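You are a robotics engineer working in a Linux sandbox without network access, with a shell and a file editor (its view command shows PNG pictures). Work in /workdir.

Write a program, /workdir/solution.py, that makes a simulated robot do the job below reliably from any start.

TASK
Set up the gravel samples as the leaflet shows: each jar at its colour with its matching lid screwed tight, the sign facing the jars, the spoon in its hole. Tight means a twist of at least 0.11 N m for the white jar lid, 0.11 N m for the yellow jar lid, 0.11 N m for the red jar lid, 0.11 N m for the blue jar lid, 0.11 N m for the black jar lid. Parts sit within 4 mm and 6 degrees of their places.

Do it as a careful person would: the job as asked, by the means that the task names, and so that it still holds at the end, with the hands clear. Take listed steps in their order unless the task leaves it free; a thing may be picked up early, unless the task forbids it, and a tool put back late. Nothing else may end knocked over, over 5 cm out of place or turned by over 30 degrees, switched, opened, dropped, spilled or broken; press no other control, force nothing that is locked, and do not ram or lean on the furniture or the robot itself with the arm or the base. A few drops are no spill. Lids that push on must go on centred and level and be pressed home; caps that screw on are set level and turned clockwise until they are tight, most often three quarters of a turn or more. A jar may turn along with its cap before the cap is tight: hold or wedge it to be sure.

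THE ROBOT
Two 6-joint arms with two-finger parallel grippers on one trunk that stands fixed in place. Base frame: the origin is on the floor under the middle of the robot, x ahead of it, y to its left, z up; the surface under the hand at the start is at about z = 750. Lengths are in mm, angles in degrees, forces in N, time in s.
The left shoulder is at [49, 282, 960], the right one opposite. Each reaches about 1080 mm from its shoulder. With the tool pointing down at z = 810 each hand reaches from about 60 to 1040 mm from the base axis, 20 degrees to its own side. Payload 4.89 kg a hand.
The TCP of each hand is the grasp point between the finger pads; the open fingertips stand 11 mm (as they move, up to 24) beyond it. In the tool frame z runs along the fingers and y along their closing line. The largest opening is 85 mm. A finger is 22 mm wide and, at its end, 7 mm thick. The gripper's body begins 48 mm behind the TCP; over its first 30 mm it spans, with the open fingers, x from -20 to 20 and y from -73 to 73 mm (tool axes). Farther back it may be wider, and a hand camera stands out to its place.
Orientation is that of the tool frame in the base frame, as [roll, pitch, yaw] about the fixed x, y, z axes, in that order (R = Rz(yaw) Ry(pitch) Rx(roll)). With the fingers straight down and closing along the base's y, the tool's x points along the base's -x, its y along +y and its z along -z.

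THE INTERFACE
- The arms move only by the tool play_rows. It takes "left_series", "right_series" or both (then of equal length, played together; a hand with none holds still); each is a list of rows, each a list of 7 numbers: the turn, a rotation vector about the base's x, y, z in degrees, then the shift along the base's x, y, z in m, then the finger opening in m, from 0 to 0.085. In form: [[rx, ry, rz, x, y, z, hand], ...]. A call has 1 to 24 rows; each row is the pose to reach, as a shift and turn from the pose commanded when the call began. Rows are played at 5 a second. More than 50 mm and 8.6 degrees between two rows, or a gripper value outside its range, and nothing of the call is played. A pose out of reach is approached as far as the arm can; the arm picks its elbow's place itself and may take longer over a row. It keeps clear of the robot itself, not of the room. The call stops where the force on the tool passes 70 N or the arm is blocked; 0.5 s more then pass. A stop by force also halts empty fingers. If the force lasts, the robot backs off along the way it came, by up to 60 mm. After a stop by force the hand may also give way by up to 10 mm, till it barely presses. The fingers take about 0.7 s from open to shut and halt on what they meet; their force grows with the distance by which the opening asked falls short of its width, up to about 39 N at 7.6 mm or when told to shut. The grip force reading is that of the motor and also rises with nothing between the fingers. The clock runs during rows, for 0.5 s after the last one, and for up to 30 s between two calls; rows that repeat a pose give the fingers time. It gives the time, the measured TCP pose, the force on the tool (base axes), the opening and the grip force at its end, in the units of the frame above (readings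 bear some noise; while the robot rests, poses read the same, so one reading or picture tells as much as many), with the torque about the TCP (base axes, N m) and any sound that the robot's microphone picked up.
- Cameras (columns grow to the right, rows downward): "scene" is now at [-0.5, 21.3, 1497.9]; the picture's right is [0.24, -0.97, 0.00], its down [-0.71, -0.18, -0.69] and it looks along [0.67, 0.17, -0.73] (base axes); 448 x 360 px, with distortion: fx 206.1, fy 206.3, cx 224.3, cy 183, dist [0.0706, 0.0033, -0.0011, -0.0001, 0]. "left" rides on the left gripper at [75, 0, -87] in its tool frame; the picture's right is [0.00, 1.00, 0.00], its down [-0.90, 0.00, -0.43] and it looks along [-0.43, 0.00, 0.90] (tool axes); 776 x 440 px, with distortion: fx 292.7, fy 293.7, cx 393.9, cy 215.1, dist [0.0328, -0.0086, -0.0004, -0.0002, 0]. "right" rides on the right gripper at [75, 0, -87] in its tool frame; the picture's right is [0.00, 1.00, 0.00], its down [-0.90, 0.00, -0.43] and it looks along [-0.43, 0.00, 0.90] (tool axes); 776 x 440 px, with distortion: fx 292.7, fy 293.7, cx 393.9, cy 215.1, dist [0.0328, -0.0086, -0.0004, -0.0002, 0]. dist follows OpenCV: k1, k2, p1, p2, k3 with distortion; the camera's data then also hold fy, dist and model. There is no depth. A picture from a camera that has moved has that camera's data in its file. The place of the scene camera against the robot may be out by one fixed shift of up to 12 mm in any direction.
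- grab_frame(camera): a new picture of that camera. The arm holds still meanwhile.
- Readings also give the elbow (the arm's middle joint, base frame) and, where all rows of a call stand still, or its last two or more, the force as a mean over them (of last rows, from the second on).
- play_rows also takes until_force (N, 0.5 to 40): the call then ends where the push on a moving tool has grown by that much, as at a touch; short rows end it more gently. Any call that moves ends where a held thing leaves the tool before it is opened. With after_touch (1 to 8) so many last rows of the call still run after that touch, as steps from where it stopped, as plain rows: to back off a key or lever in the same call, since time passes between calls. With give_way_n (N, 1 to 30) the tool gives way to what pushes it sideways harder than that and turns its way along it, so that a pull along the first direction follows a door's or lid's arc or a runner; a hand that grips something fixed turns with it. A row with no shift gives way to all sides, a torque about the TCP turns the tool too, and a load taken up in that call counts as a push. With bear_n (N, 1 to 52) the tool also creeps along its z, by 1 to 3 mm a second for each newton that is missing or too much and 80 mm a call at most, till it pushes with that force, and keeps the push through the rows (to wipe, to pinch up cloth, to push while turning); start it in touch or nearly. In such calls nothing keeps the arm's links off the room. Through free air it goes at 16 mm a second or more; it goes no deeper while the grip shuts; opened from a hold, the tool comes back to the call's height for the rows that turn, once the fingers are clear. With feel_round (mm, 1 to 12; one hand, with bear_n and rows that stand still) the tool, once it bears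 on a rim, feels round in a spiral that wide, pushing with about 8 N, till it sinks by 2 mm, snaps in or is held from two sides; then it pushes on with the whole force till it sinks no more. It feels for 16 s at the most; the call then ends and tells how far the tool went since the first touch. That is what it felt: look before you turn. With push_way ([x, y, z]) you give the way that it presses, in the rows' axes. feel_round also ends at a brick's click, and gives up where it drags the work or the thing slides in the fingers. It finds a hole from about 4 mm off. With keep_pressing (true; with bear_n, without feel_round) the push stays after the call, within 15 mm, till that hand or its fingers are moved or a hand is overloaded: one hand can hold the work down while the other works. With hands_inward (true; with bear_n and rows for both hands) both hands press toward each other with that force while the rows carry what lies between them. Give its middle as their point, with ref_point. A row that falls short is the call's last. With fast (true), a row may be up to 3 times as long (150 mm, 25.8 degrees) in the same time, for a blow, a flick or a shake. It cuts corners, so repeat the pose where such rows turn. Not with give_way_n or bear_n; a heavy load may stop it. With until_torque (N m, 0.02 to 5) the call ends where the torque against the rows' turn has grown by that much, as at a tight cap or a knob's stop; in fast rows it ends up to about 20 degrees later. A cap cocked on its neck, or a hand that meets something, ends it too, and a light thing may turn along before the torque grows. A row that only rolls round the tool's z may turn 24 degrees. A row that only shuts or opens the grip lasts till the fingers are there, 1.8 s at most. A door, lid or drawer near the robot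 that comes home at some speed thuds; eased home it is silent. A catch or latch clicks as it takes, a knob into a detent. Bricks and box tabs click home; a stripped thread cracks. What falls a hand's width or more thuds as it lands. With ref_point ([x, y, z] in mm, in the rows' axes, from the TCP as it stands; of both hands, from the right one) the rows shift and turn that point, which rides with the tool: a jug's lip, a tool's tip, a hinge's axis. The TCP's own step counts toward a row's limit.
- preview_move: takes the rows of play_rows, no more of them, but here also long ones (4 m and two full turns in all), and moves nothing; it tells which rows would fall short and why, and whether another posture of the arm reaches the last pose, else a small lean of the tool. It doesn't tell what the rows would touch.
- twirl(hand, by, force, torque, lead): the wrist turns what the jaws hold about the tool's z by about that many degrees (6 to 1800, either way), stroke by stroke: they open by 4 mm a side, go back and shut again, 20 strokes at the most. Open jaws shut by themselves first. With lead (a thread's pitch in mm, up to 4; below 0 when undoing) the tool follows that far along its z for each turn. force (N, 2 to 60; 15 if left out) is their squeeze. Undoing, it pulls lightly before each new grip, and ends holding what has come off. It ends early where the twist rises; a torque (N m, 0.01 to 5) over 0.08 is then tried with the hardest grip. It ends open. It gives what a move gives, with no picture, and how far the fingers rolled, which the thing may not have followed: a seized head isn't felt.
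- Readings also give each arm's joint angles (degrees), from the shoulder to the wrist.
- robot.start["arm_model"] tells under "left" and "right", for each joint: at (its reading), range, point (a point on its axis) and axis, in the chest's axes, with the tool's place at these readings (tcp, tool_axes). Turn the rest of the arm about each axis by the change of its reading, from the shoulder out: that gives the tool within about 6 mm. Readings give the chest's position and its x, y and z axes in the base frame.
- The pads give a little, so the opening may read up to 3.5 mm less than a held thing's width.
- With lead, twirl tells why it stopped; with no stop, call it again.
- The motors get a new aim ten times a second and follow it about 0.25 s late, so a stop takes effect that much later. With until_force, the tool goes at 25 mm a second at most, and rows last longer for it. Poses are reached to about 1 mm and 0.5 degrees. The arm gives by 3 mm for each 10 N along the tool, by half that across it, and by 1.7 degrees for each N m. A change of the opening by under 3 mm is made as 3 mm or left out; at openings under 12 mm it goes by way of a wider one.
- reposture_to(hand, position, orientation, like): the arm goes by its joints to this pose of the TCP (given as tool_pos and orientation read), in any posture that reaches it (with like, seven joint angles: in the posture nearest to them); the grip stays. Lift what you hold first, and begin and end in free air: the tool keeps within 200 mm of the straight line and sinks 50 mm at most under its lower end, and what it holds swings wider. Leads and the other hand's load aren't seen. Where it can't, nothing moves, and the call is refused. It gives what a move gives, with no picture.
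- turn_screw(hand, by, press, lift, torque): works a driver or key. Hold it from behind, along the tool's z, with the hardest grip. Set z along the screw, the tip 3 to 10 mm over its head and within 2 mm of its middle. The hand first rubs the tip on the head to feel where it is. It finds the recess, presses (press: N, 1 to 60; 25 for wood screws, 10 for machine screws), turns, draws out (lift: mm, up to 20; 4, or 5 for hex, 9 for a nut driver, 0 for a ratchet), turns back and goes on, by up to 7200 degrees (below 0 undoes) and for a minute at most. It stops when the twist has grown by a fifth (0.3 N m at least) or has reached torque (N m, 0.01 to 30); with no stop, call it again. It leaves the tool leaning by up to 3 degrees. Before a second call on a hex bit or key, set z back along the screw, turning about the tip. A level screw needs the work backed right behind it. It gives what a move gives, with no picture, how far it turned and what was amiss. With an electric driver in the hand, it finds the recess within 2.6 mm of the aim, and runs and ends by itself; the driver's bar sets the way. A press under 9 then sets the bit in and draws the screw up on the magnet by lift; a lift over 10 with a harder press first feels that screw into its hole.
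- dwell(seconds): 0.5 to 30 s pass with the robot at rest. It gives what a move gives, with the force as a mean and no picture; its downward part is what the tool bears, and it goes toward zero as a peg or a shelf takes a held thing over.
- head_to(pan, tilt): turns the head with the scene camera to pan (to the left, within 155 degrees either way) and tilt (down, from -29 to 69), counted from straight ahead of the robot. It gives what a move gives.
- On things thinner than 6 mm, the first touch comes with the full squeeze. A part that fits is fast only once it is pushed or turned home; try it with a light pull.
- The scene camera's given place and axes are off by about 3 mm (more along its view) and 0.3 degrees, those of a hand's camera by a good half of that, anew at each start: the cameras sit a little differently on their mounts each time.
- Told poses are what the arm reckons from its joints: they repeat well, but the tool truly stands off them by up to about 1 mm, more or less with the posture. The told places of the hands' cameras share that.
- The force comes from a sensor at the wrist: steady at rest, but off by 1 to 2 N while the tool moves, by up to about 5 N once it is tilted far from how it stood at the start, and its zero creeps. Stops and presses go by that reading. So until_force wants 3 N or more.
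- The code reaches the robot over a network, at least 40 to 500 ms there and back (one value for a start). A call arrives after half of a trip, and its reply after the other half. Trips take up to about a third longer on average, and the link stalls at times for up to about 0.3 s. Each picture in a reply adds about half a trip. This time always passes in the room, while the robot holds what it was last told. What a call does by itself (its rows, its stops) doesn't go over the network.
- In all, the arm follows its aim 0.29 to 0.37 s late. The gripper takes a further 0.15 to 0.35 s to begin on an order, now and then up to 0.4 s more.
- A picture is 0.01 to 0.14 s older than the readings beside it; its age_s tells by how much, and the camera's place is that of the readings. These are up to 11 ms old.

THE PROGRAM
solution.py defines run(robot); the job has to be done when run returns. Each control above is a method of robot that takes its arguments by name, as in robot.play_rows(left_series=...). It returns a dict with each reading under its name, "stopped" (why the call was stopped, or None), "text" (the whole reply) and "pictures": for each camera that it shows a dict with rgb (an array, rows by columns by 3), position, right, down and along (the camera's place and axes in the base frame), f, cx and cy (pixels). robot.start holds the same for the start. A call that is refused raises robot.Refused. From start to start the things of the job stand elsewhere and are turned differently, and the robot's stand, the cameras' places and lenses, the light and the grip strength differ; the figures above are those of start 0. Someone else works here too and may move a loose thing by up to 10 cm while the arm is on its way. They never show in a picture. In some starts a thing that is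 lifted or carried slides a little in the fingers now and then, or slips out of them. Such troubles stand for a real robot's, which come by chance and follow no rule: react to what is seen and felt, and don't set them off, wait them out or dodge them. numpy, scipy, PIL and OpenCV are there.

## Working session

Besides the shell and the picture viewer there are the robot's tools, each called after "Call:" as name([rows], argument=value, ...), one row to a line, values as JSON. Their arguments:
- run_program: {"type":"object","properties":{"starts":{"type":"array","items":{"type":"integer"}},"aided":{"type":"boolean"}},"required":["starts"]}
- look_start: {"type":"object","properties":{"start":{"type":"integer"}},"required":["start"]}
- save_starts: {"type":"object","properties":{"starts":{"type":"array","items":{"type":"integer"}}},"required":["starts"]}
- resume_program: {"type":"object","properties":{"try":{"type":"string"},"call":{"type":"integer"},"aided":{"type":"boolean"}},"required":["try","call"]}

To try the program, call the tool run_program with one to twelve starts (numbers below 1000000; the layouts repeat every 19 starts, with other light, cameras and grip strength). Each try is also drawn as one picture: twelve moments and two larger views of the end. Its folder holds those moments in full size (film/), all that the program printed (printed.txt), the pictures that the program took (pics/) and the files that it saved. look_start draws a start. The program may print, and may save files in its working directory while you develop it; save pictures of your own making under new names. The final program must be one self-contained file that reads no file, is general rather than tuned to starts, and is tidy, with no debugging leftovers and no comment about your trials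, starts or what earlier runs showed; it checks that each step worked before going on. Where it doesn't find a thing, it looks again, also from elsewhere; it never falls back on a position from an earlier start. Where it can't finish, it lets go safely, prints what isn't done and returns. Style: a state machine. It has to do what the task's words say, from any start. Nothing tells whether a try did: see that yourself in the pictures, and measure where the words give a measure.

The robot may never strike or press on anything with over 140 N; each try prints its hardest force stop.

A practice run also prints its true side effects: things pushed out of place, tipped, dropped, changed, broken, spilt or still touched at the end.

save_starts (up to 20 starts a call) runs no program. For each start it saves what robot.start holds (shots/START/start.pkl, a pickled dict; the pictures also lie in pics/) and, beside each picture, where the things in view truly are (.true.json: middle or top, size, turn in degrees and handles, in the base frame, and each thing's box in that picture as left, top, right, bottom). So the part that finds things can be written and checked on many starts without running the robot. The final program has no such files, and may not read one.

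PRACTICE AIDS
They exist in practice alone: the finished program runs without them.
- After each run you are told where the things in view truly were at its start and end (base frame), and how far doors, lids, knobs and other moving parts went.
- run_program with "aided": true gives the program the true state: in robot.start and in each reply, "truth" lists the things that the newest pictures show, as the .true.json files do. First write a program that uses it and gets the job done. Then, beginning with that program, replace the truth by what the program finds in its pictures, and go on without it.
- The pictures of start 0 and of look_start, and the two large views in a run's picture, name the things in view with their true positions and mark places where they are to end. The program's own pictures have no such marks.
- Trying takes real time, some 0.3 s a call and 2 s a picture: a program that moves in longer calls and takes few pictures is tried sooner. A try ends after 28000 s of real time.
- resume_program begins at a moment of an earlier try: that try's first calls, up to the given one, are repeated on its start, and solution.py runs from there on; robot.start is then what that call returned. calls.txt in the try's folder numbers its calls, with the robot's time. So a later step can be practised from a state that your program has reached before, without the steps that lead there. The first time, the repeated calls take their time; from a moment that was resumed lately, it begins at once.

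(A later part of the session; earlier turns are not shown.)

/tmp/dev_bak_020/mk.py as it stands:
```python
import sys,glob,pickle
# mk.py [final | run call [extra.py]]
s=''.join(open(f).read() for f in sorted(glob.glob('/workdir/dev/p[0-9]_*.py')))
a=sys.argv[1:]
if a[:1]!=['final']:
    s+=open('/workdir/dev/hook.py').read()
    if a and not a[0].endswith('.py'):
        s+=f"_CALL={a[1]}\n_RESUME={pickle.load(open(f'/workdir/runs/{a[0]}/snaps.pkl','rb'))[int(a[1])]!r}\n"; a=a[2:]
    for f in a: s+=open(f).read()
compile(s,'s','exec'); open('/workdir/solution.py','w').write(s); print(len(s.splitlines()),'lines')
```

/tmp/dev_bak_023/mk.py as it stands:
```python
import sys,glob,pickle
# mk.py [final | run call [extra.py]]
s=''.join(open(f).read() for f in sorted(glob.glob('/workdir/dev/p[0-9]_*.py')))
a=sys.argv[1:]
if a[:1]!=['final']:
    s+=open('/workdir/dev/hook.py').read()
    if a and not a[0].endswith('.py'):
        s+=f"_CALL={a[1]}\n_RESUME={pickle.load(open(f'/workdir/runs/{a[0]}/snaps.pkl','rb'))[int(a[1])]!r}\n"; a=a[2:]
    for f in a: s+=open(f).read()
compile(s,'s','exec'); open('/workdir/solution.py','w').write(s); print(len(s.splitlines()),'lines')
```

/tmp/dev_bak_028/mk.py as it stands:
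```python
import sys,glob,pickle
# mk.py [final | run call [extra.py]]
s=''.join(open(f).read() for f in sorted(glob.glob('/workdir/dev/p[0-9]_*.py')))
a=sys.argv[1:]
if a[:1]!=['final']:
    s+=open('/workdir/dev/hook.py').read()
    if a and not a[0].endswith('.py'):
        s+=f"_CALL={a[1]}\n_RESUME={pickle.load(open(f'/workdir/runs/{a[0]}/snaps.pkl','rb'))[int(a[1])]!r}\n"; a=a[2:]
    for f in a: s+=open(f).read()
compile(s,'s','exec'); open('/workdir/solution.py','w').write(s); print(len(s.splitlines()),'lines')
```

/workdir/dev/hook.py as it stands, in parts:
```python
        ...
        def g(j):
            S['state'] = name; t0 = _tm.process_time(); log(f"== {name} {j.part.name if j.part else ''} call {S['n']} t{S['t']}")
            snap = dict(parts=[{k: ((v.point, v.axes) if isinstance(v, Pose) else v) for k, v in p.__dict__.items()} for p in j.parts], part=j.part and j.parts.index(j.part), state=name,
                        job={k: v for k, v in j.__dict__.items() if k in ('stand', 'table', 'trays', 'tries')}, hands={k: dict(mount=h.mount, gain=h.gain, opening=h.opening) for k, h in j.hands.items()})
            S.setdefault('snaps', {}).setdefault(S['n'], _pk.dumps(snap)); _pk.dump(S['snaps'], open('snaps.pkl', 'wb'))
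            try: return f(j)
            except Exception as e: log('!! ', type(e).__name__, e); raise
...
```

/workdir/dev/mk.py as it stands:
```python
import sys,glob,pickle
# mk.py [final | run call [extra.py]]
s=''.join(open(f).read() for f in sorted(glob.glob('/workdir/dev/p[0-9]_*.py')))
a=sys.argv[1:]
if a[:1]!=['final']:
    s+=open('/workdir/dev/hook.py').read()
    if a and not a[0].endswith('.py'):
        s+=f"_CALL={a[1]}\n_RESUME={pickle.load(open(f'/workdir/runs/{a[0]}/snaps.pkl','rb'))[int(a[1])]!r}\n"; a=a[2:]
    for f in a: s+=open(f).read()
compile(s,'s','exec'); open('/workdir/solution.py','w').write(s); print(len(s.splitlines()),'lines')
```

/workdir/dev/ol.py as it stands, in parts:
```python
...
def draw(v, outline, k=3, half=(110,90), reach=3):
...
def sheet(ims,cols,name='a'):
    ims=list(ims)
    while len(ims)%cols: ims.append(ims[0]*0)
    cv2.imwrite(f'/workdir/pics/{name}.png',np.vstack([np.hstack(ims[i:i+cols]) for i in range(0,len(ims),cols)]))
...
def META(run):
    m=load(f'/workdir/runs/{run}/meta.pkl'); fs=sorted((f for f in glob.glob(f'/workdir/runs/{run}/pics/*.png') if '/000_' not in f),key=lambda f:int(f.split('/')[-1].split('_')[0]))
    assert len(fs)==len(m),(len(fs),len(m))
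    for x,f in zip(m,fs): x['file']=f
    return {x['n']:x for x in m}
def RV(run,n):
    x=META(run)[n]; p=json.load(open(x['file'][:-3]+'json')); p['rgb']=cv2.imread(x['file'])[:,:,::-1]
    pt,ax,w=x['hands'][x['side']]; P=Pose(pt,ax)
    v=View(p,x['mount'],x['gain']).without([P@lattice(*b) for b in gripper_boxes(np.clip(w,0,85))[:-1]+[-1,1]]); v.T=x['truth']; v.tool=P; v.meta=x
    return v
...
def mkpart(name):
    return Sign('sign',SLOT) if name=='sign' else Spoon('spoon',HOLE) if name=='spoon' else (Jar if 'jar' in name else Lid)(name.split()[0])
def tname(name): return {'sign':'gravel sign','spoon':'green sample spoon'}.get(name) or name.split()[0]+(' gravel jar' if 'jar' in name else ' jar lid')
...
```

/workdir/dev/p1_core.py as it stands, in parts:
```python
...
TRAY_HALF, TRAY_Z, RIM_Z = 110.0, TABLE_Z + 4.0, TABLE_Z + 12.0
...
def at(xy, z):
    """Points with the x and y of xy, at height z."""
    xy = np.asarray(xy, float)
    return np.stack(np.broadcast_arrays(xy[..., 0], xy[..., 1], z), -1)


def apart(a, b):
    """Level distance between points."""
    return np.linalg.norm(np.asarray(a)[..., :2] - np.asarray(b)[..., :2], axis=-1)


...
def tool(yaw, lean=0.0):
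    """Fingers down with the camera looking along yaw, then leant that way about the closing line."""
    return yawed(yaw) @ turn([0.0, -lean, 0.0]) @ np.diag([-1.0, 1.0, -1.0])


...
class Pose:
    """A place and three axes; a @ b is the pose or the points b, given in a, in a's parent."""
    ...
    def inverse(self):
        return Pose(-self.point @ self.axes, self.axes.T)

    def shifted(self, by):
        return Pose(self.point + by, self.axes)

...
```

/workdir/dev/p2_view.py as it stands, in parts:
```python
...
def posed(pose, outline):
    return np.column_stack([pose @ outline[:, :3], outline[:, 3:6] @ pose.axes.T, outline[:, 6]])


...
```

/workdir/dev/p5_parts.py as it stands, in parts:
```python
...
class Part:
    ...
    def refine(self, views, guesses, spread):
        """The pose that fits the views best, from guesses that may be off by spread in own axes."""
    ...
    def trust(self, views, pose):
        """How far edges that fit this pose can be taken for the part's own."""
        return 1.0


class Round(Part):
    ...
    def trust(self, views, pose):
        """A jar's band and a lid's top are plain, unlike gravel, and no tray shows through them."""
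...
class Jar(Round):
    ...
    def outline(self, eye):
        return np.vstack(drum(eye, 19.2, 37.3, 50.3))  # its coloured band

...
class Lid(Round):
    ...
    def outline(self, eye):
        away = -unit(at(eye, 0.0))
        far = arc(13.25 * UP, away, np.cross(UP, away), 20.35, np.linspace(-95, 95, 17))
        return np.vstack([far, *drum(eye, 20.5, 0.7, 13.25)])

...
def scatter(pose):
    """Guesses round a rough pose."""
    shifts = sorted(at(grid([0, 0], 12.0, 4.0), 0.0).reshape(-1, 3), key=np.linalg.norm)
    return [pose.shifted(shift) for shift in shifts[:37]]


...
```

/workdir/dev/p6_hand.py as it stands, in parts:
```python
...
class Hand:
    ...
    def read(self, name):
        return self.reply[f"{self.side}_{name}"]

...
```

```bash
cd /workdir; diff -rq /tmp/dev_bak_028 dev | head; cat > dev/t31.py <<'E'
exec(open('dev/ol.py').read())
import sys
# the whole locate step, offline
ims=[]
for r,n in (('028_start38',122),('022_start27',146),('020_start25',115),('022_start34',121),('028_start40',74),('028_start46',282)):
    x=META(r)[n]; p=mkpart(x['part']); v=RV(r,n); t=v.T[tname(x['part'])]; g=Pose(at(t['centre'],TRAY_Z))
    po,m=p.refine([v],scatter(g.shifted([2,3,0])),p.standing_spread)
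    print(r,n,x['part'],'tool off %.0f'%apart(v.tool.point,g.point),'met %.2f trust %.2f'%(m,p.trust([v],po)),po.point-g.point)
    ims.append(draw(v,posed(po,p.outline(po.inverse()@v.eye)),3,(70,70)))
sheet(ims,3)
E
python3 dev/t31.py
```

```text
Files /tmp/dev_bak_028/p5_parts.py and dev/p5_parts.py differ
Files /tmp/dev_bak_028/p7_job.py and dev/p7_job.py differ
Files /tmp/dev_bak_028/strokes.py and dev/strokes.py differ
Only in dev: t27.py
Only in dev: t28.py
Only in dev: t29.py
Only in dev: t30.py
028_start38 122 white jar tool off 66 met 0.35 trust 0.92 [14.67  1.2  -0.  ]
022_start27 146 white jar tool off 73 met 0.00 trust 1.00 [2. 3. 0.]
020_start25 115 white jar tool off 10 met 0.74 trust 1.00 [-0.19  1.94 -0.  ]
022_start34 121 white jar tool off 84 met 0.49 trust 0.79 [-2.83  0.58 -0.  ]
028_start40 74 blue jar tool off 2 met 0.76 trust 0.96 [-0.64  0.97  0.  ]
028_start46 282 black lid tool off 66 met 0.82 trust 1.00 [-0.81  4.61  0.  ]
```

View /workdir/pics/a.png

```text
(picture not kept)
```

```bash
cd /workdir; python3 dev/mk.py; df -h /workdir | tail -1
```

```text
1541 lines
/dev/vda        252G  4.7G   77G   6% /
```

Call:
run_program(starts=[50,51,52,53,54,55,56,57,58,59,60,61], aided=true)

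```text
start 50: the program ran to its end; ended at 746 s after 338 calls; force stops 0; side effects: none; picture: runs/029_start50/film.png
truly, at the start (base frame, mm): wooden sample stand middle [799.0, 6.0, 764.0], turned -25.0 degrees; white gravel jar middle [836.0, 167.0, 789.0], turned -88.0 degrees; yellow gravel jar middle [707.0, 299.0, 789.0], turned -88.0 degrees; red gravel jar middle [771.0, 233.0, 789.0], turned -88.0 degrees; blue gravel jar middle [712.0, 163.0, 789.0], turned -88.0 degrees; black gravel jar middle [831.0, 303.0, 789.0], turned -88.0 degrees; gravel sign middle [831.0, -262.0, 816.0], turned -88.0 degrees; green sample spoon middle [829.0, -364.0, 806.0], turned -88.0 degrees; white jar lid middle [682.0, -288.0, 761.0], turned -88.0 degrees; yellow jar lid middle [685.0, -356.0, 761.0], turned -88.0 degrees; red jar lid middle [752.0, -320.0, 761.0], turned -88.0 degrees; blue jar lid middle [749.0, -246.0, 761.0], turned -88.0 degrees; black jar lid middle [679.0, -220.0, 761.0], turned -88.0 degrees; jar tray middle [771.0, 233.0, 756.0], turned -88.0 degrees; lid tray middle [750.0, -286.0, 760.0], turned -88.0 degrees
truly, at the end (base frame, mm): wooden sample stand middle [676.0, -35.0, 764.0], turned -90.0 degrees; white gravel jar middle [671.0, 62.0, 793.0], turned -94.0 degrees; yellow gravel jar middle [671.0, 14.0, 793.0], turned -95.0 degrees; red gravel jar middle [671.0, -33.0, 793.0], turned -99.0 degrees; blue gravel jar middle [671.0, -82.0, 793.0], turned -95.0 degrees; black gravel jar middle [672.0, -130.0, 793.0], turned -92.0 degrees; gravel sign middle [708.0, -34.0, 820.0], turned -90.0 degrees; green sample spoon middle [709.0, -143.0, 810.0], turned -91.0 degrees; white jar lid middle [671.0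, 62.0, 825.0], turned -175.0 degrees; yellow jar lid middle [671.0, 14.0, 825.0], turned -176.0 degrees; red jar lid middle [671.0, -33.0, 825.0], turned -177.0 degrees; blue jar lid middle [671.0, -82.0, 825.0], turned -175.0 degrees; black jar lid middle [672.0, -130.0, 825.0], turned 168.0 degrees; lid tray middle [750.0, -286.0, 760.0], turned -88.0 degrees; jar tray middle [771.0, 233.0, 756.0], turned -88.0 degrees
truly, parts that move: on/off key slides from 0 (shut) to 2 (open) mm: -0 at the start, -0 to -0 on the way, -0 at the end; tare key slides from 0 (shut) to 2 (open) mm: -0 at the start, -0 to -0 on the way, -0 at the end; tape roll turns from 0 (shut) to 360 (open) degrees: 0 at the start, 0 to 0 on the way, 0 at the end
All parts are in place.
t 746.1 calls 338 cpu 58

start 51: the program ran to its end; ended at 828 s after 354 calls; force stops 0; side effects: none; picture: runs/029_start51/film.png
truly, at the start (base frame, mm): wooden sample stand middle [842.0, 118.0, 764.0], turned 149.0 degrees; white gravel jar middle [877.0, 297.0, 789.0], turned -93.0 degrees; yellow gravel jar middle [762.0, 440.0, 789.0], turned -93.0 degrees; red gravel jar middle [819.0, 369.0, 789.0], turned -93.0 degrees; blue gravel jar middle [753.0, 305.0, 789.0], turned -93.0 degrees; black gravel jar middle [885.0, 433.0, 789.0], turned -93.0 degrees; gravel sign middle [895.0, -120.0, 816.0], turned -92.0 degrees; green sample spoon middle [884.0, -221.0, 806.0], turned -92.0 degrees; white jar lid middle [745.0, -133.0, 761.0], turned -92.0 degrees; yellow jar lid middle [742.0, -201.0, 761.0], turned -92.0 degrees; red jar lid middle [811.0, -171.0, 761.0], turned -92.0 degrees; blue jar lid middle [814.0, -96.0, 761.0], turned -92.0 degrees; black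 jar lid middle [748.0, -66.0, 761.0], turned -92.0 degrees; lid tray middle [813.0, -136.0, 760.0], turned -92.0 degrees; jar tray middle [819.0, 369.0, 756.0], turned -93.0 degrees
truly, at the end (base frame, mm): wooden sample stand middle [721.0, 118.0, 764.0], turned -90.0 degrees; white gravel jar middle [716.0, 214.0, 793.0], turned -95.0 degrees; yellow gravel jar middle [715.0, 167.0, 793.0], turned -96.0 degrees; red gravel jar middle [715.0, 119.0, 793.0], turned -94.0 degrees; blue gravel jar middle [716.0, 71.0, 793.0], turned -95.0 degrees; black gravel jar middle [715.0, 23.0, 793.0], turned -95.0 degrees; gravel sign middle [753.0, 119.0, 820.0], turned -90.0 degrees; green sample spoon middle [754.0, 10.0, 810.0], turned -90.0 degrees; white jar lid middle [716.0, 214.0, 825.0], turned 123.0 degrees; yellow jar lid middle [715.0, 167.0, 825.0], turned 124.0 degrees; red jar lid middle [715.0, 119.0, 825.0], turned 142.0 degrees; blue jar lid middle [716.0, 71.0, 825.0], turned -179.0 degrees; black jar lid middle [715.0, 23.0, 825.0], turned 163.0 degrees; jar tray middle [819.0, 369.0, 756.0], turned -93.0 degrees
truly, parts that move: on/off key slides from 0 (shut) to 2 (open) mm: -0 at the start, -0 to -0 on the way, -0 at the end; tare key slides from 0 (shut) to 2 (open) mm: -0 at the start, -0 to -0 on the way, -0 at the end; tape roll turns from 0 (shut) to 360 (open) degrees: 0 at the start, 0 to 0 on the way, 0 at the end; right near flap turns from 90 (shut) to 0 (open) degrees: 0.1 at the start, 0.1 to 0.1 on the way, 0.1 at the end
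All parts are in place.
t 827.6 calls 354 cpu 62

start 52: the program ran to its end; ended at 813 s after 352 calls; force stops 0; side effects: none; picture: runs/029_start52/film.png
truly, at the start (base frame, mm): wooden sample stand middle [845.0, 151.0, 764.0], turned 16.0 degrees; white gravel jar middle [858.0, 355.0, 789.0], turned -90.0 degrees; yellow gravel jar middle [733.0, 490.0, 789.0], turned -90.0 degrees; red gravel jar middle [796.0, 422.0, 789.0], turned -90.0 degrees; blue gravel jar middle [734.0, 354.0, 789.0], turned -90.0 degrees; black gravel jar middle [857.0, 491.0, 789.0], turned -90.0 degrees; gravel sign middle [901.0, -100.0, 816.0], turned -90.0 degrees; green sample spoon middle [895.0, -202.0, 806.0], turned -90.0 degrees; white jar lid middle [752.0, -120.0, 761.0], turned -90.0 degrees; yellow jar lid middle [752.0, -188.0, 761.0], turned -90.0 degrees; red jar lid middle [820.0, -155.0, 761.0], turned -90.0 degrees; blue jar lid middle [820.0, -80.0, 761.0], turned -90.0 degrees; black jar lid middle [752.0, -52.0, 761.0], turned -90.0 degrees; jar tray middle [796.0, 422.0, 756.0], turned -90.0 degrees; lid tray middle [820.0, -120.0, 760.0], turned -90.0 degrees; tare key middle [994.0, -265.0, 777.0], slid to -0.0 (shut 0.0, open 2.0)
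truly, at the end (base frame, mm): wooden sample stand middle [722.0, 133.0, 764.0], turned -90.0 degrees; white gravel jar middle [717.0, 230.0, 793.0], turned -99.0 degrees; yellow gravel jar middle [717.0, 182.0, 793.0], turned -89.0 degrees; red gravel jar middle [717.0, 134.0, 793.0], turned -97.0 degrees; blue gravel jar middle [716.0, 86.0, 793.0], turned -95.0 degrees; black gravel jar middle [716.0, 38.0, 793.0], turned -97.0 degrees; gravel sign middle [754.0, 133.0, 820.0], turned -90.0 degrees; green sample spoon middle [754.0, 25.0, 810.0], turned -91.0 degrees; white jar lid middle [717.0, 230.0, 825.0], turned 141.0 degrees; yellow jar lid middle [717.0, 182.0, 825.0], turned -176.0 degrees; red jar lid middle [717.0, 134.0, 825.0], turned -178.0 degrees; blue jar lid middle [716.0, 86.0, 825.0], turned -175.0 degrees; black jar lid middle [716.0, 38.0, 825.0], turned 163.0 degrees; jar tray middle [796.0, 422.0, 756.0], turned -90.0 degrees
truly, parts that move: tare key slides from 0 (shut) to 2 (open) mm: -0 at the start, -0 to -0 on the way, -0 at the end; on/off key slides from 0 (shut) to 2 (open) mm: -0 at the start, -0 to -0 on the way, -0 at the end
All parts are in place.
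t 812.8 calls 352 cpu 53

start 53: the program ran to its end; ended at 833 s after 344 calls; force stops 0; side effects: none; picture: runs/029_start53/film.png
truly, at the start (base frame, mm): wooden sample stand middle [754.0, 26.0, 764.0], turned 2.0 degrees; white gravel jar middle [777.0, 203.0, 789.0], turned -98.0 degrees; yellow gravel jar middle [672.0, 354.0, 789.0], turned -98.0 degrees; red gravel jar middle [724.0, 279.0, 789.0], turned -98.0 degrees; blue gravel jar middle [654.0, 219.0, 789.0], turned -98.0 degrees; black gravel jar middle [795.0, 338.0, 789.0], turned -98.0 degrees; gravel sign middle [785.0, -185.0, 816.0], turned -93.0 degrees; green sample spoon middle [772.0, -286.0, 806.0], turned -93.0 degrees; white jar lid middle [634.0, -196.0, 761.0], turned -93.0 degrees; yellow jar lid middle [630.0, -264.0, 761.0], turned -93.0 degrees; red jar lid middle [700.0, -235.0, 761.0], turned -93.0 degrees; blue jar lid middle [705.0, -160.0, 761.0], turned -93.0 degrees; black jar lid middle [639.0, -128.0, 761.0], turned -93.0 degrees; jar tray middle [724.0, 279.0, 756.0], turned -98.0 degrees; lid tray middle [702.0, -200.0, 760.0], turned -93.0 degrees
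truly, at the end (base frame, mm): wooden sample stand middle [774.0, 41.0, 764.0], turned -141.0 degrees; white gravel jar middle [844.0, 107.0, 793.0], turned -141.0 degrees; yellow gravel jar middle [808.0, 77.0, 793.0], turned -147.0 degrees; red gravel jar middle [770.0, 46.0, 793.0], turned -144.0 degrees; blue gravel jar middle [732.0, 16.0, 793.0], turned -147.0 degrees; black gravel jar middle [696.0, -14.0, 793.0], turned -146.0 degrees; gravel sign middle [793.0, 18.0, 821.0], turned -141.0 degrees; green sample spoon middle [711.0, -52.0, 810.0], turned -141.0 degrees; white jar lid middle [844.0, 107.0, 825.0], turned 132.0 degrees; yellow jar lid middle [808.0, 77.0, 825.0], turned 113.0 degrees; red jar lid middle [770.0, 46.0, 825.0], turned 136.0 degrees; blue jar lid middle [732.0, 16.0, 825.0], turned 133.0 degrees; black jar lid middle [696.0, -14.0, 825.0], turned 115.0 degrees; jar tray middle [724.0, 279.0, 756.0], turned -98.0 degrees; lid tray middle [702.0, -200.0, 760.0], turned -93.0 degrees; tare key middle [894.0, -365.0, 777.0], slid to -0.0 (shut 0.0, open 2.0)
truly, parts that move: on/off key slides from 0 (shut) to 2 (open) mm: -0 at the start, -0 to -0 on the way, -0 at the end; tare key slides from 0 (shut) to 2 (open) mm: -0 at the start, -0 to -0 on the way, -0 at the end
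All parts are in place.
t 833.0 calls 344 cpu 54

start 54: the program ran to its end; ended at 766 s after 363 calls; force stops 0; side effects: none; picture: runs/029_start54/film.png
truly, at the start (base frame, mm): wooden sample stand middle [785.0, 71.0, 764.0], turned 91.0 degrees; white gravel jar middle [771.0, 260.0, 789.0], turned -88.0 degrees; yellow gravel jar middle [643.0, 392.0, 789.0], turned -88.0 degrees; red gravel jar middle [707.0, 326.0, 789.0], turned -88.0 degrees; blue gravel jar middle [647.0, 256.0, 789.0], turned -88.0 degrees; black gravel jar middle [767.0, 396.0, 789.0], turned -88.0 degrees; gravel sign middle [736.0, -213.0, 816.0], turned -90.0 degrees; green sample spoon middle [730.0, -315.0, 806.0], turned -90.0 degrees; white jar lid middle [586.0, -233.0, 761.0], turned -90.0 degrees; yellow jar lid middle [586.0, -301.0, 761.0], turned -90.0 degrees; red jar lid middle [654.0, -268.0, 761.0], turned -90.0 degrees; blue jar lid middle [654.0, -193.0, 761.0], turned -90.0 degrees; black jar lid middle [586.0, -165.0, 761.0], turned -90.0 degrees; jar tray middle [707.0, 326.0, 756.0], turned -88.0 degrees; lid tray middle [654.0, -233.0, 760.0], turned -90.0 degrees; gravel sample leaflet middle [960.0, 155.0, 883.0], turned -90.0 degrees
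truly, at the end (base frame, mm): wooden sample stand middle [574.0, 21.0, 764.0], turned -91.0 degrees; white gravel jar middle [570.0, 118.0, 793.0], turned -96.0 degrees; yellow gravel jar middle [569.0, 70.0, 793.0], turned -94.0 degrees; red gravel jar middle [569.0, 23.0, 793.0], turned -101.0 degrees; blue gravel jar middle [568.0, -26.0, 793.0], turned -98.0 degrees; black gravel jar middle [567.0, -74.0, 793.0], turned -95.0 degrees; gravel sign middle [606.0, 22.0, 820.0], turned -90.0 degrees; green sample spoon middle [604.0, -87.0, 810.0], turned -91.0 degrees; white jar lid middle [570.0, 118.0, 825.0], turned -176.0 degrees; yellow jar lid middle [569.0, 70.0, 825.0], turned -174.0 degrees; red jar lid middle [569.0, 23.0, 825.0], turned -179.0 degrees; blue jar lid middle [568.0, -26.0, 825.0], turned -178.0 degrees; black jar lid middle [567.0, -74.0, 825.0], turned 165.0 degrees; jar tray middle [707.0, 326.0, 756.0], turned -88.0 degrees; lid tray middle [655.0, -233.0, 760.0], turned -90.0 degrees; tare key middle [844.0, -365.0, 777.0], slid to -0.0 (shut 0.0, open 2.0)
truly, parts that move: on/off key slides from 0 (shut) to 2 (open) mm: -0 at the start, -0 to -0 on the way, -0 at the end; tare key slides from 0 (shut) to 2 (open) mm: -0 at the start, -0 to -0 on the way, -0 at the end; tape roll turns from 0 (shut) to 360 (open) degrees: 0 at the start, 0 to 0 on the way, 0 at the end
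All parts are in place.
t 765.7 calls 363 cpu 59

start 55: the program ran to its end; ended at 738 s after 358 calls; force stops 0; side effects: none; picture: runs/029_start55/film.png
truly, at the start (base frame, mm): wooden sample stand middle [758.0, -58.0, 764.0], turned 143.0 degrees; white gravel jar middle [780.0, 145.0, 789.0], turned -95.0 degrees; yellow gravel jar middle [667.0, 291.0, 789.0], turned -95.0 degrees; red gravel jar middle [724.0, 218.0, 789.0], turned -95.0 degrees; blue gravel jar middle [656.0, 155.0, 789.0], turned -95.0 degrees; black gravel jar middle [791.0, 280.0, 789.0], turned -95.0 degrees; gravel sign middle [782.0, -321.0, 816.0], turned -89.0 degrees; green sample spoon middle [778.0, -423.0, 806.0], turned -89.0 degrees; white jar lid middle [633.0, -344.0, 761.0], turned -89.0 degrees; yellow jar lid middle [634.0, -412.0, 761.0], turned -89.0 degrees; red jar lid middle [702.0, -378.0, 761.0], turned -89.0 degrees; blue jar lid middle [701.0, -303.0, 761.0], turned -89.0 degrees; black jar lid middle [632.0, -276.0, 761.0], turned -89.0 degrees; jar tray middle [724.0, 218.0, 756.0], turned -95.0 degrees; lid tray middle [701.0, -343.0, 760.0], turned -89.0 degrees; tare key middle [894.0, -465.0, 777.0], slid to -0.0 (shut 0.0, open 2.0)
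truly, at the end (base frame, mm): wooden sample stand middle [621.0, -92.0, 764.0], turned -90.0 degrees; white gravel jar middle [615.0, 5.0, 793.0], turned -93.0 degrees; yellow gravel jar middle [616.0, -43.0, 793.0], turned -98.0 degrees; red gravel jar middle [614.0, -93.0, 793.0], turned -96.0 degrees; blue gravel jar middle [616.0, -140.0, 793.0], turned -97.0 degrees; black gravel jar middle [616.0, -188.0, 793.0], turned -95.0 degrees; gravel sign middle [653.0, -92.0, 820.0], turned -90.0 degrees; green sample spoon middle [654.0, -200.0, 810.0], turned -90.0 degrees; white jar lid middle [615.0, 5.0, 825.0], turned -174.0 degrees; yellow jar lid middle [616.0, -43.0, 825.0], turned -178.0 degrees; red jar lid middle [614.0, -93.0, 825.0], turned -176.0 degrees; blue jar lid middle [616.0, -140.0, 825.0], turned -178.0 degrees; black jar lid middle [616.0, -188.0, 825.0], turned 163.0 degrees; lid tray middle [701.0, -343.0, 760.0], turned -89.0 degrees; jar tray middle [724.0, 218.0, 756.0], turned -95.0 degrees; tare key middle [894.0, -465.0, 777.0], slid to -0.0 (shut 0.0, open 2.0)
truly, parts that move: tare key slides from 0 (shut) to 2 (open) mm: -0 at the start, -0 to -0 on the way, -0 at the end; on/off key slides from 0 (shut) to 2 (open) mm: -0 at the start, -0 to -0 on the way, -0 at the end
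All parts are in place.
t 738.4 calls 358 cpu 50

start 56: the program ran to its end; ended at 768 s after 346 calls; force stops 0; side effects: none; picture: runs/029_start56/film.png
truly, at the start (base frame, mm): wooden sample stand middle [881.0, -67.0, 764.0], turned -80.0 degrees; white gravel jar middle [822.0, 147.0, 789.0], turned -87.0 degrees; yellow gravel jar middle [691.0, 276.0, 789.0], turned -87.0 degrees; red gravel jar middle [756.0, 211.0, 789.0], turned -87.0 degrees; blue gravel jar middle [698.0, 141.0, 789.0], turned -87.0 degrees; black gravel jar middle [815.0, 282.0, 789.0], turned -87.0 degrees; gravel sign middle [836.0, -306.0, 816.0], turned -91.0 degrees; green sample spoon middle [829.0, -408.0, 806.0], turned -91.0 degrees; white jar lid middle [687.0, -325.0, 761.0], turned -91.0 degrees; yellow jar lid middle [686.0, -393.0, 761.0], turned -91.0 degrees; red jar lid middle [754.0, -361.0, 761.0], turned -91.0 degrees; blue jar lid middle [755.0, -286.0, 761.0], turned -91.0 degrees; black jar lid middle [687.0, -257.0, 761.0], turned -91.0 degrees; jar tray middle [756.0, 211.0, 756.0], turned -87.0 degrees; lid tray middle [755.0, -326.0, 760.0], turned -91.0 degrees; tare key middle [944.0, -465.0, 777.0], slid to -0.0 (shut 0.0, open 2.0)
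truly, at the end (base frame, mm): wooden sample stand middle [670.0, -67.0, 764.0], turned -90.0 degrees; white gravel jar middle [664.0, 29.0, 793.0], turned -100.0 degrees; yellow gravel jar middle [665.0, -18.0, 793.0], turned -94.0 degrees; red gravel jar middle [664.0, -66.0, 793.0], turned -96.0 degrees; blue gravel jar middle [665.0, -114.0, 793.0], turned -96.0 degrees; black gravel jar middle [665.0, -162.0, 793.0], turned -94.0 degrees; gravel sign middle [702.0, -67.0, 820.0], turned -90.0 degrees; green sample spoon middle [702.0, -175.0, 810.0], turned -91.0 degrees; white jar lid middle [664.0, 29.0, 825.0], turned 179.0 degrees; yellow jar lid middle [665.0, -18.0, 825.0], turned 166.0 degrees; red jar lid middle [664.0, -66.0, 825.0], turned -176.0 degrees; blue jar lid middle [665.0, -114.0, 825.0], turned -176.0 degrees; black jar lid middle [665.0, -162.0, 825.0], turned 166.0 degrees; lid tray middle [754.0, -326.0, 760.0], turned -90.0 degrees; jar tray middle [756.0, 211.0, 756.0], turned -87.0 degrees
truly, parts that move: tare key slides from 0 (shut) to 2 (open) mm: -0 at the start, -0 to -0 on the way, -0 at the end; on/off key slides from 0 (shut) to 2 (open) mm: -0 at the start, -0 to -0 on the way, -0 at the end; tape roll turns from 0 (shut) to 360 (open) degrees: 0 at the start, 0 to 0 on the way, 0 at the end
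All parts are in place.
t 767.7 calls 346 cpu 66

start 57: the program ran to its end; ended at 799 s after 469 calls; force stops 0; side effects: none; picture: runs/029_start57/film.png
truly, at the start (base frame, mm): wooden sample stand middle [695.0, 45.0, 764.0], turned -4.0 degrees; white gravel jar middle [728.0, 270.0, 789.0], turned -85.0 degrees; yellow gravel jar middle [592.0, 394.0, 789.0], turned -85.0 degrees; red gravel jar middle [660.0, 332.0, 789.0], turned -85.0 degrees; blue gravel jar middle [605.0, 258.0, 789.0], turned -85.0 degrees; black gravel jar middle [715.0, 406.0, 789.0], turned -85.0 degrees; gravel sign middle [751.0, -150.0, 816.0], turned -90.0 degrees; green sample spoon middle [745.0, -252.0, 806.0], turned -90.0 degrees; white jar lid middle [602.0, -170.0, 761.0], turned -90.0 degrees; yellow jar lid middle [602.0, -238.0, 761.0], turned -90.0 degrees; red jar lid middle [670.0, -205.0, 761.0], turned -90.0 degrees; blue jar lid middle [670.0, -130.0, 761.0], turned -90.0 degrees; black jar lid middle [602.0, -102.0, 761.0], turned -90.0 degrees; jar tray middle [660.0, 332.0, 756.0], turned -85.0 degrees; lid tray middle [670.0, -170.0, 760.0], turned -90.0 degrees; gravel sample leaflet middle [960.0, 205.0, 883.0], turned -90.0 degrees
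truly, at the end (base frame, mm): wooden sample stand middle [665.0, 81.0, 764.0], turned -87.0 degrees; white gravel jar middle [655.0, 178.0, 793.0], turned -88.0 degrees; yellow gravel jar middle [657.0, 130.0, 793.0], turned -88.0 degrees; red gravel jar middle [659.0, 81.0, 793.0], turned -88.0 degrees; blue gravel jar middle [661.0, 33.0, 793.0], turned -87.0 degrees; black gravel jar middle [663.0, -15.0, 793.0], turned -87.0 degrees; gravel sign middle [751.0, -150.0, 816.0], turned -90.0 degrees; green sample spoon middle [745.0, -252.0, 806.0], turned -90.0 degrees; white jar lid middle [735.0, 52.0, 757.0], turned 178.0 degrees; yellow jar lid middle [602.0, -238.0, 761.0], turned -90.0 degrees; red jar lid middle [670.0, -205.0, 761.0], turned -90.0 degrees; blue jar lid middle [670.0, -130.0, 761.0], turned -90.0 degrees; black jar lid middle [602.0, -102.0, 761.0], turned -90.0 degrees; jar tray middle [660.0, 332.0, 756.0], turned -85.0 degrees; lid tray middle [670.0, -170.0, 760.0], turned -90.0 degrees; tare key middle [844.0, -315.0, 777.0], slid to -0.0 (shut 0.0, open 2.0)
truly, parts that move: tare key slides from 0 (shut) to 2 (open) mm: -0 at the start, -0 to -0 on the way, -0 at the end; on/off key slides from 0 (shut) to 2 (open) mm: -0 at the start, -0 to -0 on the way, -0 at the end
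screw (white lid): it isn't on its jar
insert (white lid): it doesn't go in
insert (white lid): it doesn't go in
insert (white lid): it doesn't go in
insert (white lid): it doesn't go in
insert (white lid): it doesn't go in
insert (white lid): it doesn't go in
Not done: white lid, yellow lid, red lid, blue lid, black lid, sign, spoon
t 799.4 calls 469 cpu 75

start 58: the program ran to its end; ended at 871 s after 394 calls; force stops 0; side effects: none; picture: runs/029_start58/film.png
truly, at the start (base frame, mm): wooden sample stand middle [849.0, -47.0, 764.0], turned 94.0 degrees; white gravel jar middle [878.0, 159.0, 789.0], turned -89.0 degrees; yellow gravel jar middle [752.0, 293.0, 789.0], turned -89.0 degrees; red gravel jar middle [815.0, 226.0, 789.0], turned -89.0 degrees; blue gravel jar middle [754.0, 157.0, 789.0], turned -89.0 degrees; black gravel jar middle [876.0, 295.0, 789.0], turned -89.0 degrees; gravel sign middle [888.0, -302.0, 816.0], turned -93.0 degrees; green sample spoon middle [875.0, -404.0, 806.0], turned -93.0 degrees; white jar lid middle [737.0, -313.0, 761.0], turned -93.0 degrees; yellow jar lid middle [733.0, -381.0, 761.0], turned -93.0 degrees; red jar lid middle [803.0, -352.0, 761.0], turned -93.0 degrees; blue jar lid middle [808.0, -278.0, 761.0], turned -93.0 degrees; black jar lid middle [741.0, -246.0, 761.0], turned -93.0 degrees; jar tray middle [815.0, 226.0, 756.0], turned -89.0 degrees; lid tray middle [805.0, -318.0, 760.0], turned -93.0 degrees
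truly, at the end (base frame, mm): wooden sample stand middle [720.0, -58.0, 764.0], turned -90.0 degrees; white gravel jar middle [714.0, 39.0, 793.0], turned -95.0 degrees; yellow gravel jar middle [714.0, -10.0, 793.0], turned -94.0 degrees; red gravel jar middle [714.0, -57.0, 793.0], turned -90.0 degrees; blue gravel jar middle [713.0, -105.0, 793.0], turned -100.0 degrees; black gravel jar middle [714.0, -153.0, 793.0], turned -98.0 degrees; gravel sign middle [749.0, -58.0, 821.0], turned -90.0 degrees; green sample spoon middle [752.0, -166.0, 810.0], turned -90.0 degrees; white jar lid middle [714.0, 39.0, 825.0], turned -176.0 degrees; yellow jar lid middle [714.0, -10.0, 825.0], turned -174.0 degrees; red jar lid middle [714.0, -57.0, 825.0], turned 171.0 degrees; blue jar lid middle [713.0, -105.0, 825.0], turned -180.0 degrees; black jar lid middle [714.0, -153.0, 825.0], turned 162.0 degrees; lid tray middle [803.0, -316.0, 760.0], turned -94.0 degrees; jar tray middle [815.0, 226.0, 756.0], turned -89.0 degrees
truly, parts that move: on/off key slides from 0 (shut) to 2 (open) mm: -0 at the start, -0 to -0 on the way, -0 at the end; tare key slides from 0 (shut) to 2 (open) mm: -0 at the start, -0 to -0 on the way, -0 at the end; right near flap turns from 90 (shut) to 0 (open) degrees: 0.1 at the start, 0.1 to 0.1 on the way, 0.1 at the end
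arrange (stand): the right hand was stopped: stopped in row 4 (right hand): the held thing left the tool; the commanded pose is now the measured one
carry (red jar): the left hand was stopped: stopped in row 6 (left hand): the held thing left the tool; the commanded pose is now the measured one
All parts are in place.
t 871.0 calls 394 cpu 90

start 59: the program ran to its end; ended at 810 s after 347 calls; force stops 0; side effects: none; picture: runs/029_start59/film.png
truly, at the start (base frame, mm): wooden sample stand middle [781.0, -3.0, 764.0], turned 180.0 degrees; white gravel jar middle [839.0, 151.0, 789.0], turned -94.0 degrees; yellow gravel jar middle [723.0, 295.0, 789.0], turned -94.0 degrees; red gravel jar middle [781.0, 223.0, 789.0], turned -94.0 degrees; blue gravel jar middle [715.0, 159.0, 789.0], turned -94.0 degrees; black gravel jar middle [847.0, 287.0, 789.0], turned -94.0 degrees; gravel sign middle [833.0, -277.0, 816.0], turned -89.0 degrees; green sample spoon middle [829.0, -379.0, 806.0], turned -89.0 degrees; white jar lid middle [684.0, -301.0, 761.0], turned -89.0 degrees; yellow jar lid middle [686.0, -369.0, 761.0], turned -89.0 degrees; red jar lid middle [753.0, -334.0, 761.0], turned -89.0 degrees; blue jar lid middle [751.0, -259.0, 761.0], turned -89.0 degrees; black jar lid middle [683.0, -233.0, 761.0], turned -89.0 degrees; lid tray middle [752.0, -299.0, 760.0], turned -89.0 degrees; jar tray middle [781.0, 223.0, 756.0], turned -94.0 degrees; tare key middle [944.0, -415.0, 777.0], slid to -0.0 (shut 0.0, open 2.0)
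truly, at the end (base frame, mm): wooden sample stand middle [669.0, -48.0, 764.0], turned -92.0 degrees; white gravel jar middle [666.0, 49.0, 793.0], turned -99.0 degrees; yellow gravel jar middle [663.0, 1.0, 793.0], turned -98.0 degrees; red gravel jar middle [662.0, -47.0, 793.0], turned -94.0 degrees; blue gravel jar middle [662.0, -95.0, 793.0], turned -101.0 degrees; black gravel jar middle [660.0, -143.0, 793.0], turned -94.0 degrees; gravel sign middle [698.0, -48.0, 820.0], turned -92.0 degrees; green sample spoon middle [698.0, -157.0, 810.0], turned -92.0 degrees; white jar lid middle [666.0, 49.0, 825.0], turned -177.0 degrees; yellow jar lid middle [663.0, 1.0, 825.0], turned 164.0 degrees; red jar lid middle [662.0, -47.0, 825.0], turned -177.0 degrees; blue jar lid middle [662.0, -95.0, 825.0], turned 180.0 degrees; black jar lid middle [660.0, -143.0, 825.0], turned 160.0 degrees; lid tray middle [750.0, -299.0, 760.0], turned -89.0 degrees; jar tray middle [781.0, 223.0, 756.0], turned -94.0 degrees
truly, parts that move: tare key slides from 0 (shut) to 2 (open) mm: -0 at the start, -0 to -0 on the way, -0 at the end; on/off key slides from 0 (shut) to 2 (open) mm: -0 at the start, -0 to -0 on the way, -0 at the end; tape roll turns from 0 (shut) to 360 (open) degrees: 0 at the start, 0 to 0 on the way, 0 at the end
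All parts are in place.
t 810.0 calls 347 cpu 54

start 60: the program ran to its end; ended at 754 s after 369 calls; force stops 0; side effects: none; picture: runs/029_start60/film.png
truly, at the start (base frame, mm): wooden sample stand middle [895.0, -13.0, 764.0], turned 111.0 degrees; white gravel jar middle [882.0, 202.0, 789.0], turned -90.0 degrees; yellow gravel jar middle [758.0, 338.0, 789.0], turned -90.0 degrees; red gravel jar middle [820.0, 270.0, 789.0], turned -90.0 degrees; blue gravel jar middle [758.0, 202.0, 789.0], turned -90.0 degrees; black gravel jar middle [882.0, 338.0, 789.0], turned -90.0 degrees; gravel sign middle [889.0, -260.0, 816.0], turned -93.0 degrees; green sample spoon middle [877.0, -362.0, 806.0], turned -93.0 degrees; white jar lid middle [738.0, -273.0, 761.0], turned -93.0 degrees; yellow jar lid middle [735.0, -340.0, 761.0], turned -93.0 degrees; red jar lid middle [805.0, -311.0, 761.0], turned -93.0 degrees; blue jar lid middle [808.0, -236.0, 761.0], turned -93.0 degrees; black jar lid middle [742.0, -205.0, 761.0], turned -93.0 degrees; jar tray middle [820.0, 270.0, 756.0], turned -90.0 degrees
truly, at the end (base frame, mm): wooden sample stand middle [727.0, -17.0, 764.0], turned -90.0 degrees; white gravel jar middle [721.0, 80.0, 793.0], turned -96.0 degrees; yellow gravel jar middle [721.0, 32.0, 793.0], turned -97.0 degrees; red gravel jar middle [721.0, -16.0, 793.0], turned -95.0 degrees; blue gravel jar middle [721.0, -64.0, 793.0], turned -94.0 degrees; black gravel jar middle [722.0, -112.0, 793.0], turned -88.0 degrees; gravel sign middle [758.0, -15.0, 820.0], turned -90.0 degrees; green sample spoon middle [760.0, -125.0, 810.0], turned -90.0 degrees; white jar lid middle [721.0, 80.0, 825.0],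 turned -175.0 degrees; yellow jar lid middle [721.0, 32.0, 825.0], turned -176.0 degrees; red jar lid middle [721.0, -16.0, 825.0], turned -175.0 degrees; blue jar lid middle [721.0, -64.0, 825.0], turned -174.0 degrees; black jar lid middle [722.0, -112.0, 825.0], turned 166.0 degrees; lid tray middle [805.0, -276.0, 760.0], turned -93.0 degrees; jar tray middle [820.0, 270.0, 756.0], turned -90.0 degrees
truly, parts that move: on/off key slides from 0 (shut) to 2 (open) mm: -0 at the start, -0 to -0 on the way, -0 at the end; tare key slides from 0 (shut) to 2 (open) mm: -0 at the start, -0 to -0 on the way, -0 at the end; tape roll turns from 0 (shut) to 360 (open) degrees: 0 at the start, 0 to 0 on the way, 0 at the end; right near flap turns from 90 (shut) to 0 (open) degrees: 0.1 at the start, 0.1 to 0.1 on the way, 0.1 at the end
carry (white jar): the left hand was stopped: stopped in row 8 (left hand): the held thing left the tool; the commanded pose is now the measured one
All parts are in place.
t 753.6 calls 369 cpu 56

start 61: the program ran to its end; ended at 756 s after 349 calls; force stops 0; side effects: none; picture: runs/029_start61/film.png
truly, at the start (base frame, mm): wooden sample stand middle [887.0, 109.0, 764.0], turned 120.0 degrees; white gravel jar middle [969.0, 341.0, 789.0], turned -95.0 degrees; yellow gravel jar middle [857.0, 487.0, 789.0], turned -95.0 degrees; red gravel jar middle [913.0, 414.0, 789.0], turned -95.0 degrees; blue gravel jar middle [845.0, 352.0, 789.0], turned -95.0 degrees; black gravel jar middle [981.0, 476.0, 789.0], turned -95.0 degrees; gravel sign middle [946.0, -135.0, 816.0], turned -89.0 degrees; green sample spoon middle [941.0, -238.0, 806.0], turned -89.0 degrees; white jar lid middle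 [797.0, -157.0, 761.0], turned -89.0 degrees; yellow jar lid middle [798.0, -225.0, 761.0], turned -89.0 degrees; red jar lid middle [866.0, -191.0, 761.0], turned -89.0 degrees; blue jar lid middle [865.0, -116.0, 761.0], turned -89.0 degrees; black jar lid middle [796.0, -89.0, 761.0], turned -89.0 degrees; jar tray middle [913.0, 414.0, 756.0], turned -95.0 degrees; lid tray middle [865.0, -156.0, 760.0], turned -89.0 degrees
truly, at the end (base frame, mm): wooden sample stand middle [771.0, 99.0, 764.0], turned -90.0 degrees; white gravel jar middle [766.0, 195.0, 793.0], turned -156.0 degrees; yellow gravel jar middle [765.0, 148.0, 793.0], turned -97.0 degrees; red gravel jar middle [765.0, 99.0, 793.0], turned -101.0 degrees; blue gravel jar middle [763.0, 52.0, 793.0], turned -100.0 degrees; black gravel jar middle [765.0, 4.0, 793.0], turned -167.0 degrees; gravel sign middle [802.0, 99.0, 820.0], turned -90.0 degrees; green sample spoon middle [802.0, -9.0, 810.0], turned -91.0 degrees; white jar lid middle [766.0, 195.0, 825.0], turned 121.0 degrees; yellow jar lid middle [765.0, 148.0, 825.0], turned 147.0 degrees; red jar lid middle [765.0, 99.0, 825.0], turned 179.0 degrees; blue jar lid middle [763.0, 52.0, 825.0], turned -175.0 degrees; black jar lid middle [765.0, 4.0, 825.0], turned 150.0 degrees; jar tray middle [913.0, 414.0, 756.0], turned -95.0 degrees
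truly, parts that move: tare key slides from 0 (shut) to 2 (open) mm: -0 at the start, -0 to -0 on the way, -0 at the end; on/off key slides from 0 (shut) to 2 (open) mm: -0 at the start, -0 to -0 on the way, -0 at the end; tape roll turns from 0 (shut) to 360 (open) degrees: 0 at the start, 0 to 0 on the way, 0 at the end
All parts are in place.
t 755.9 calls 349 cpu 40
```

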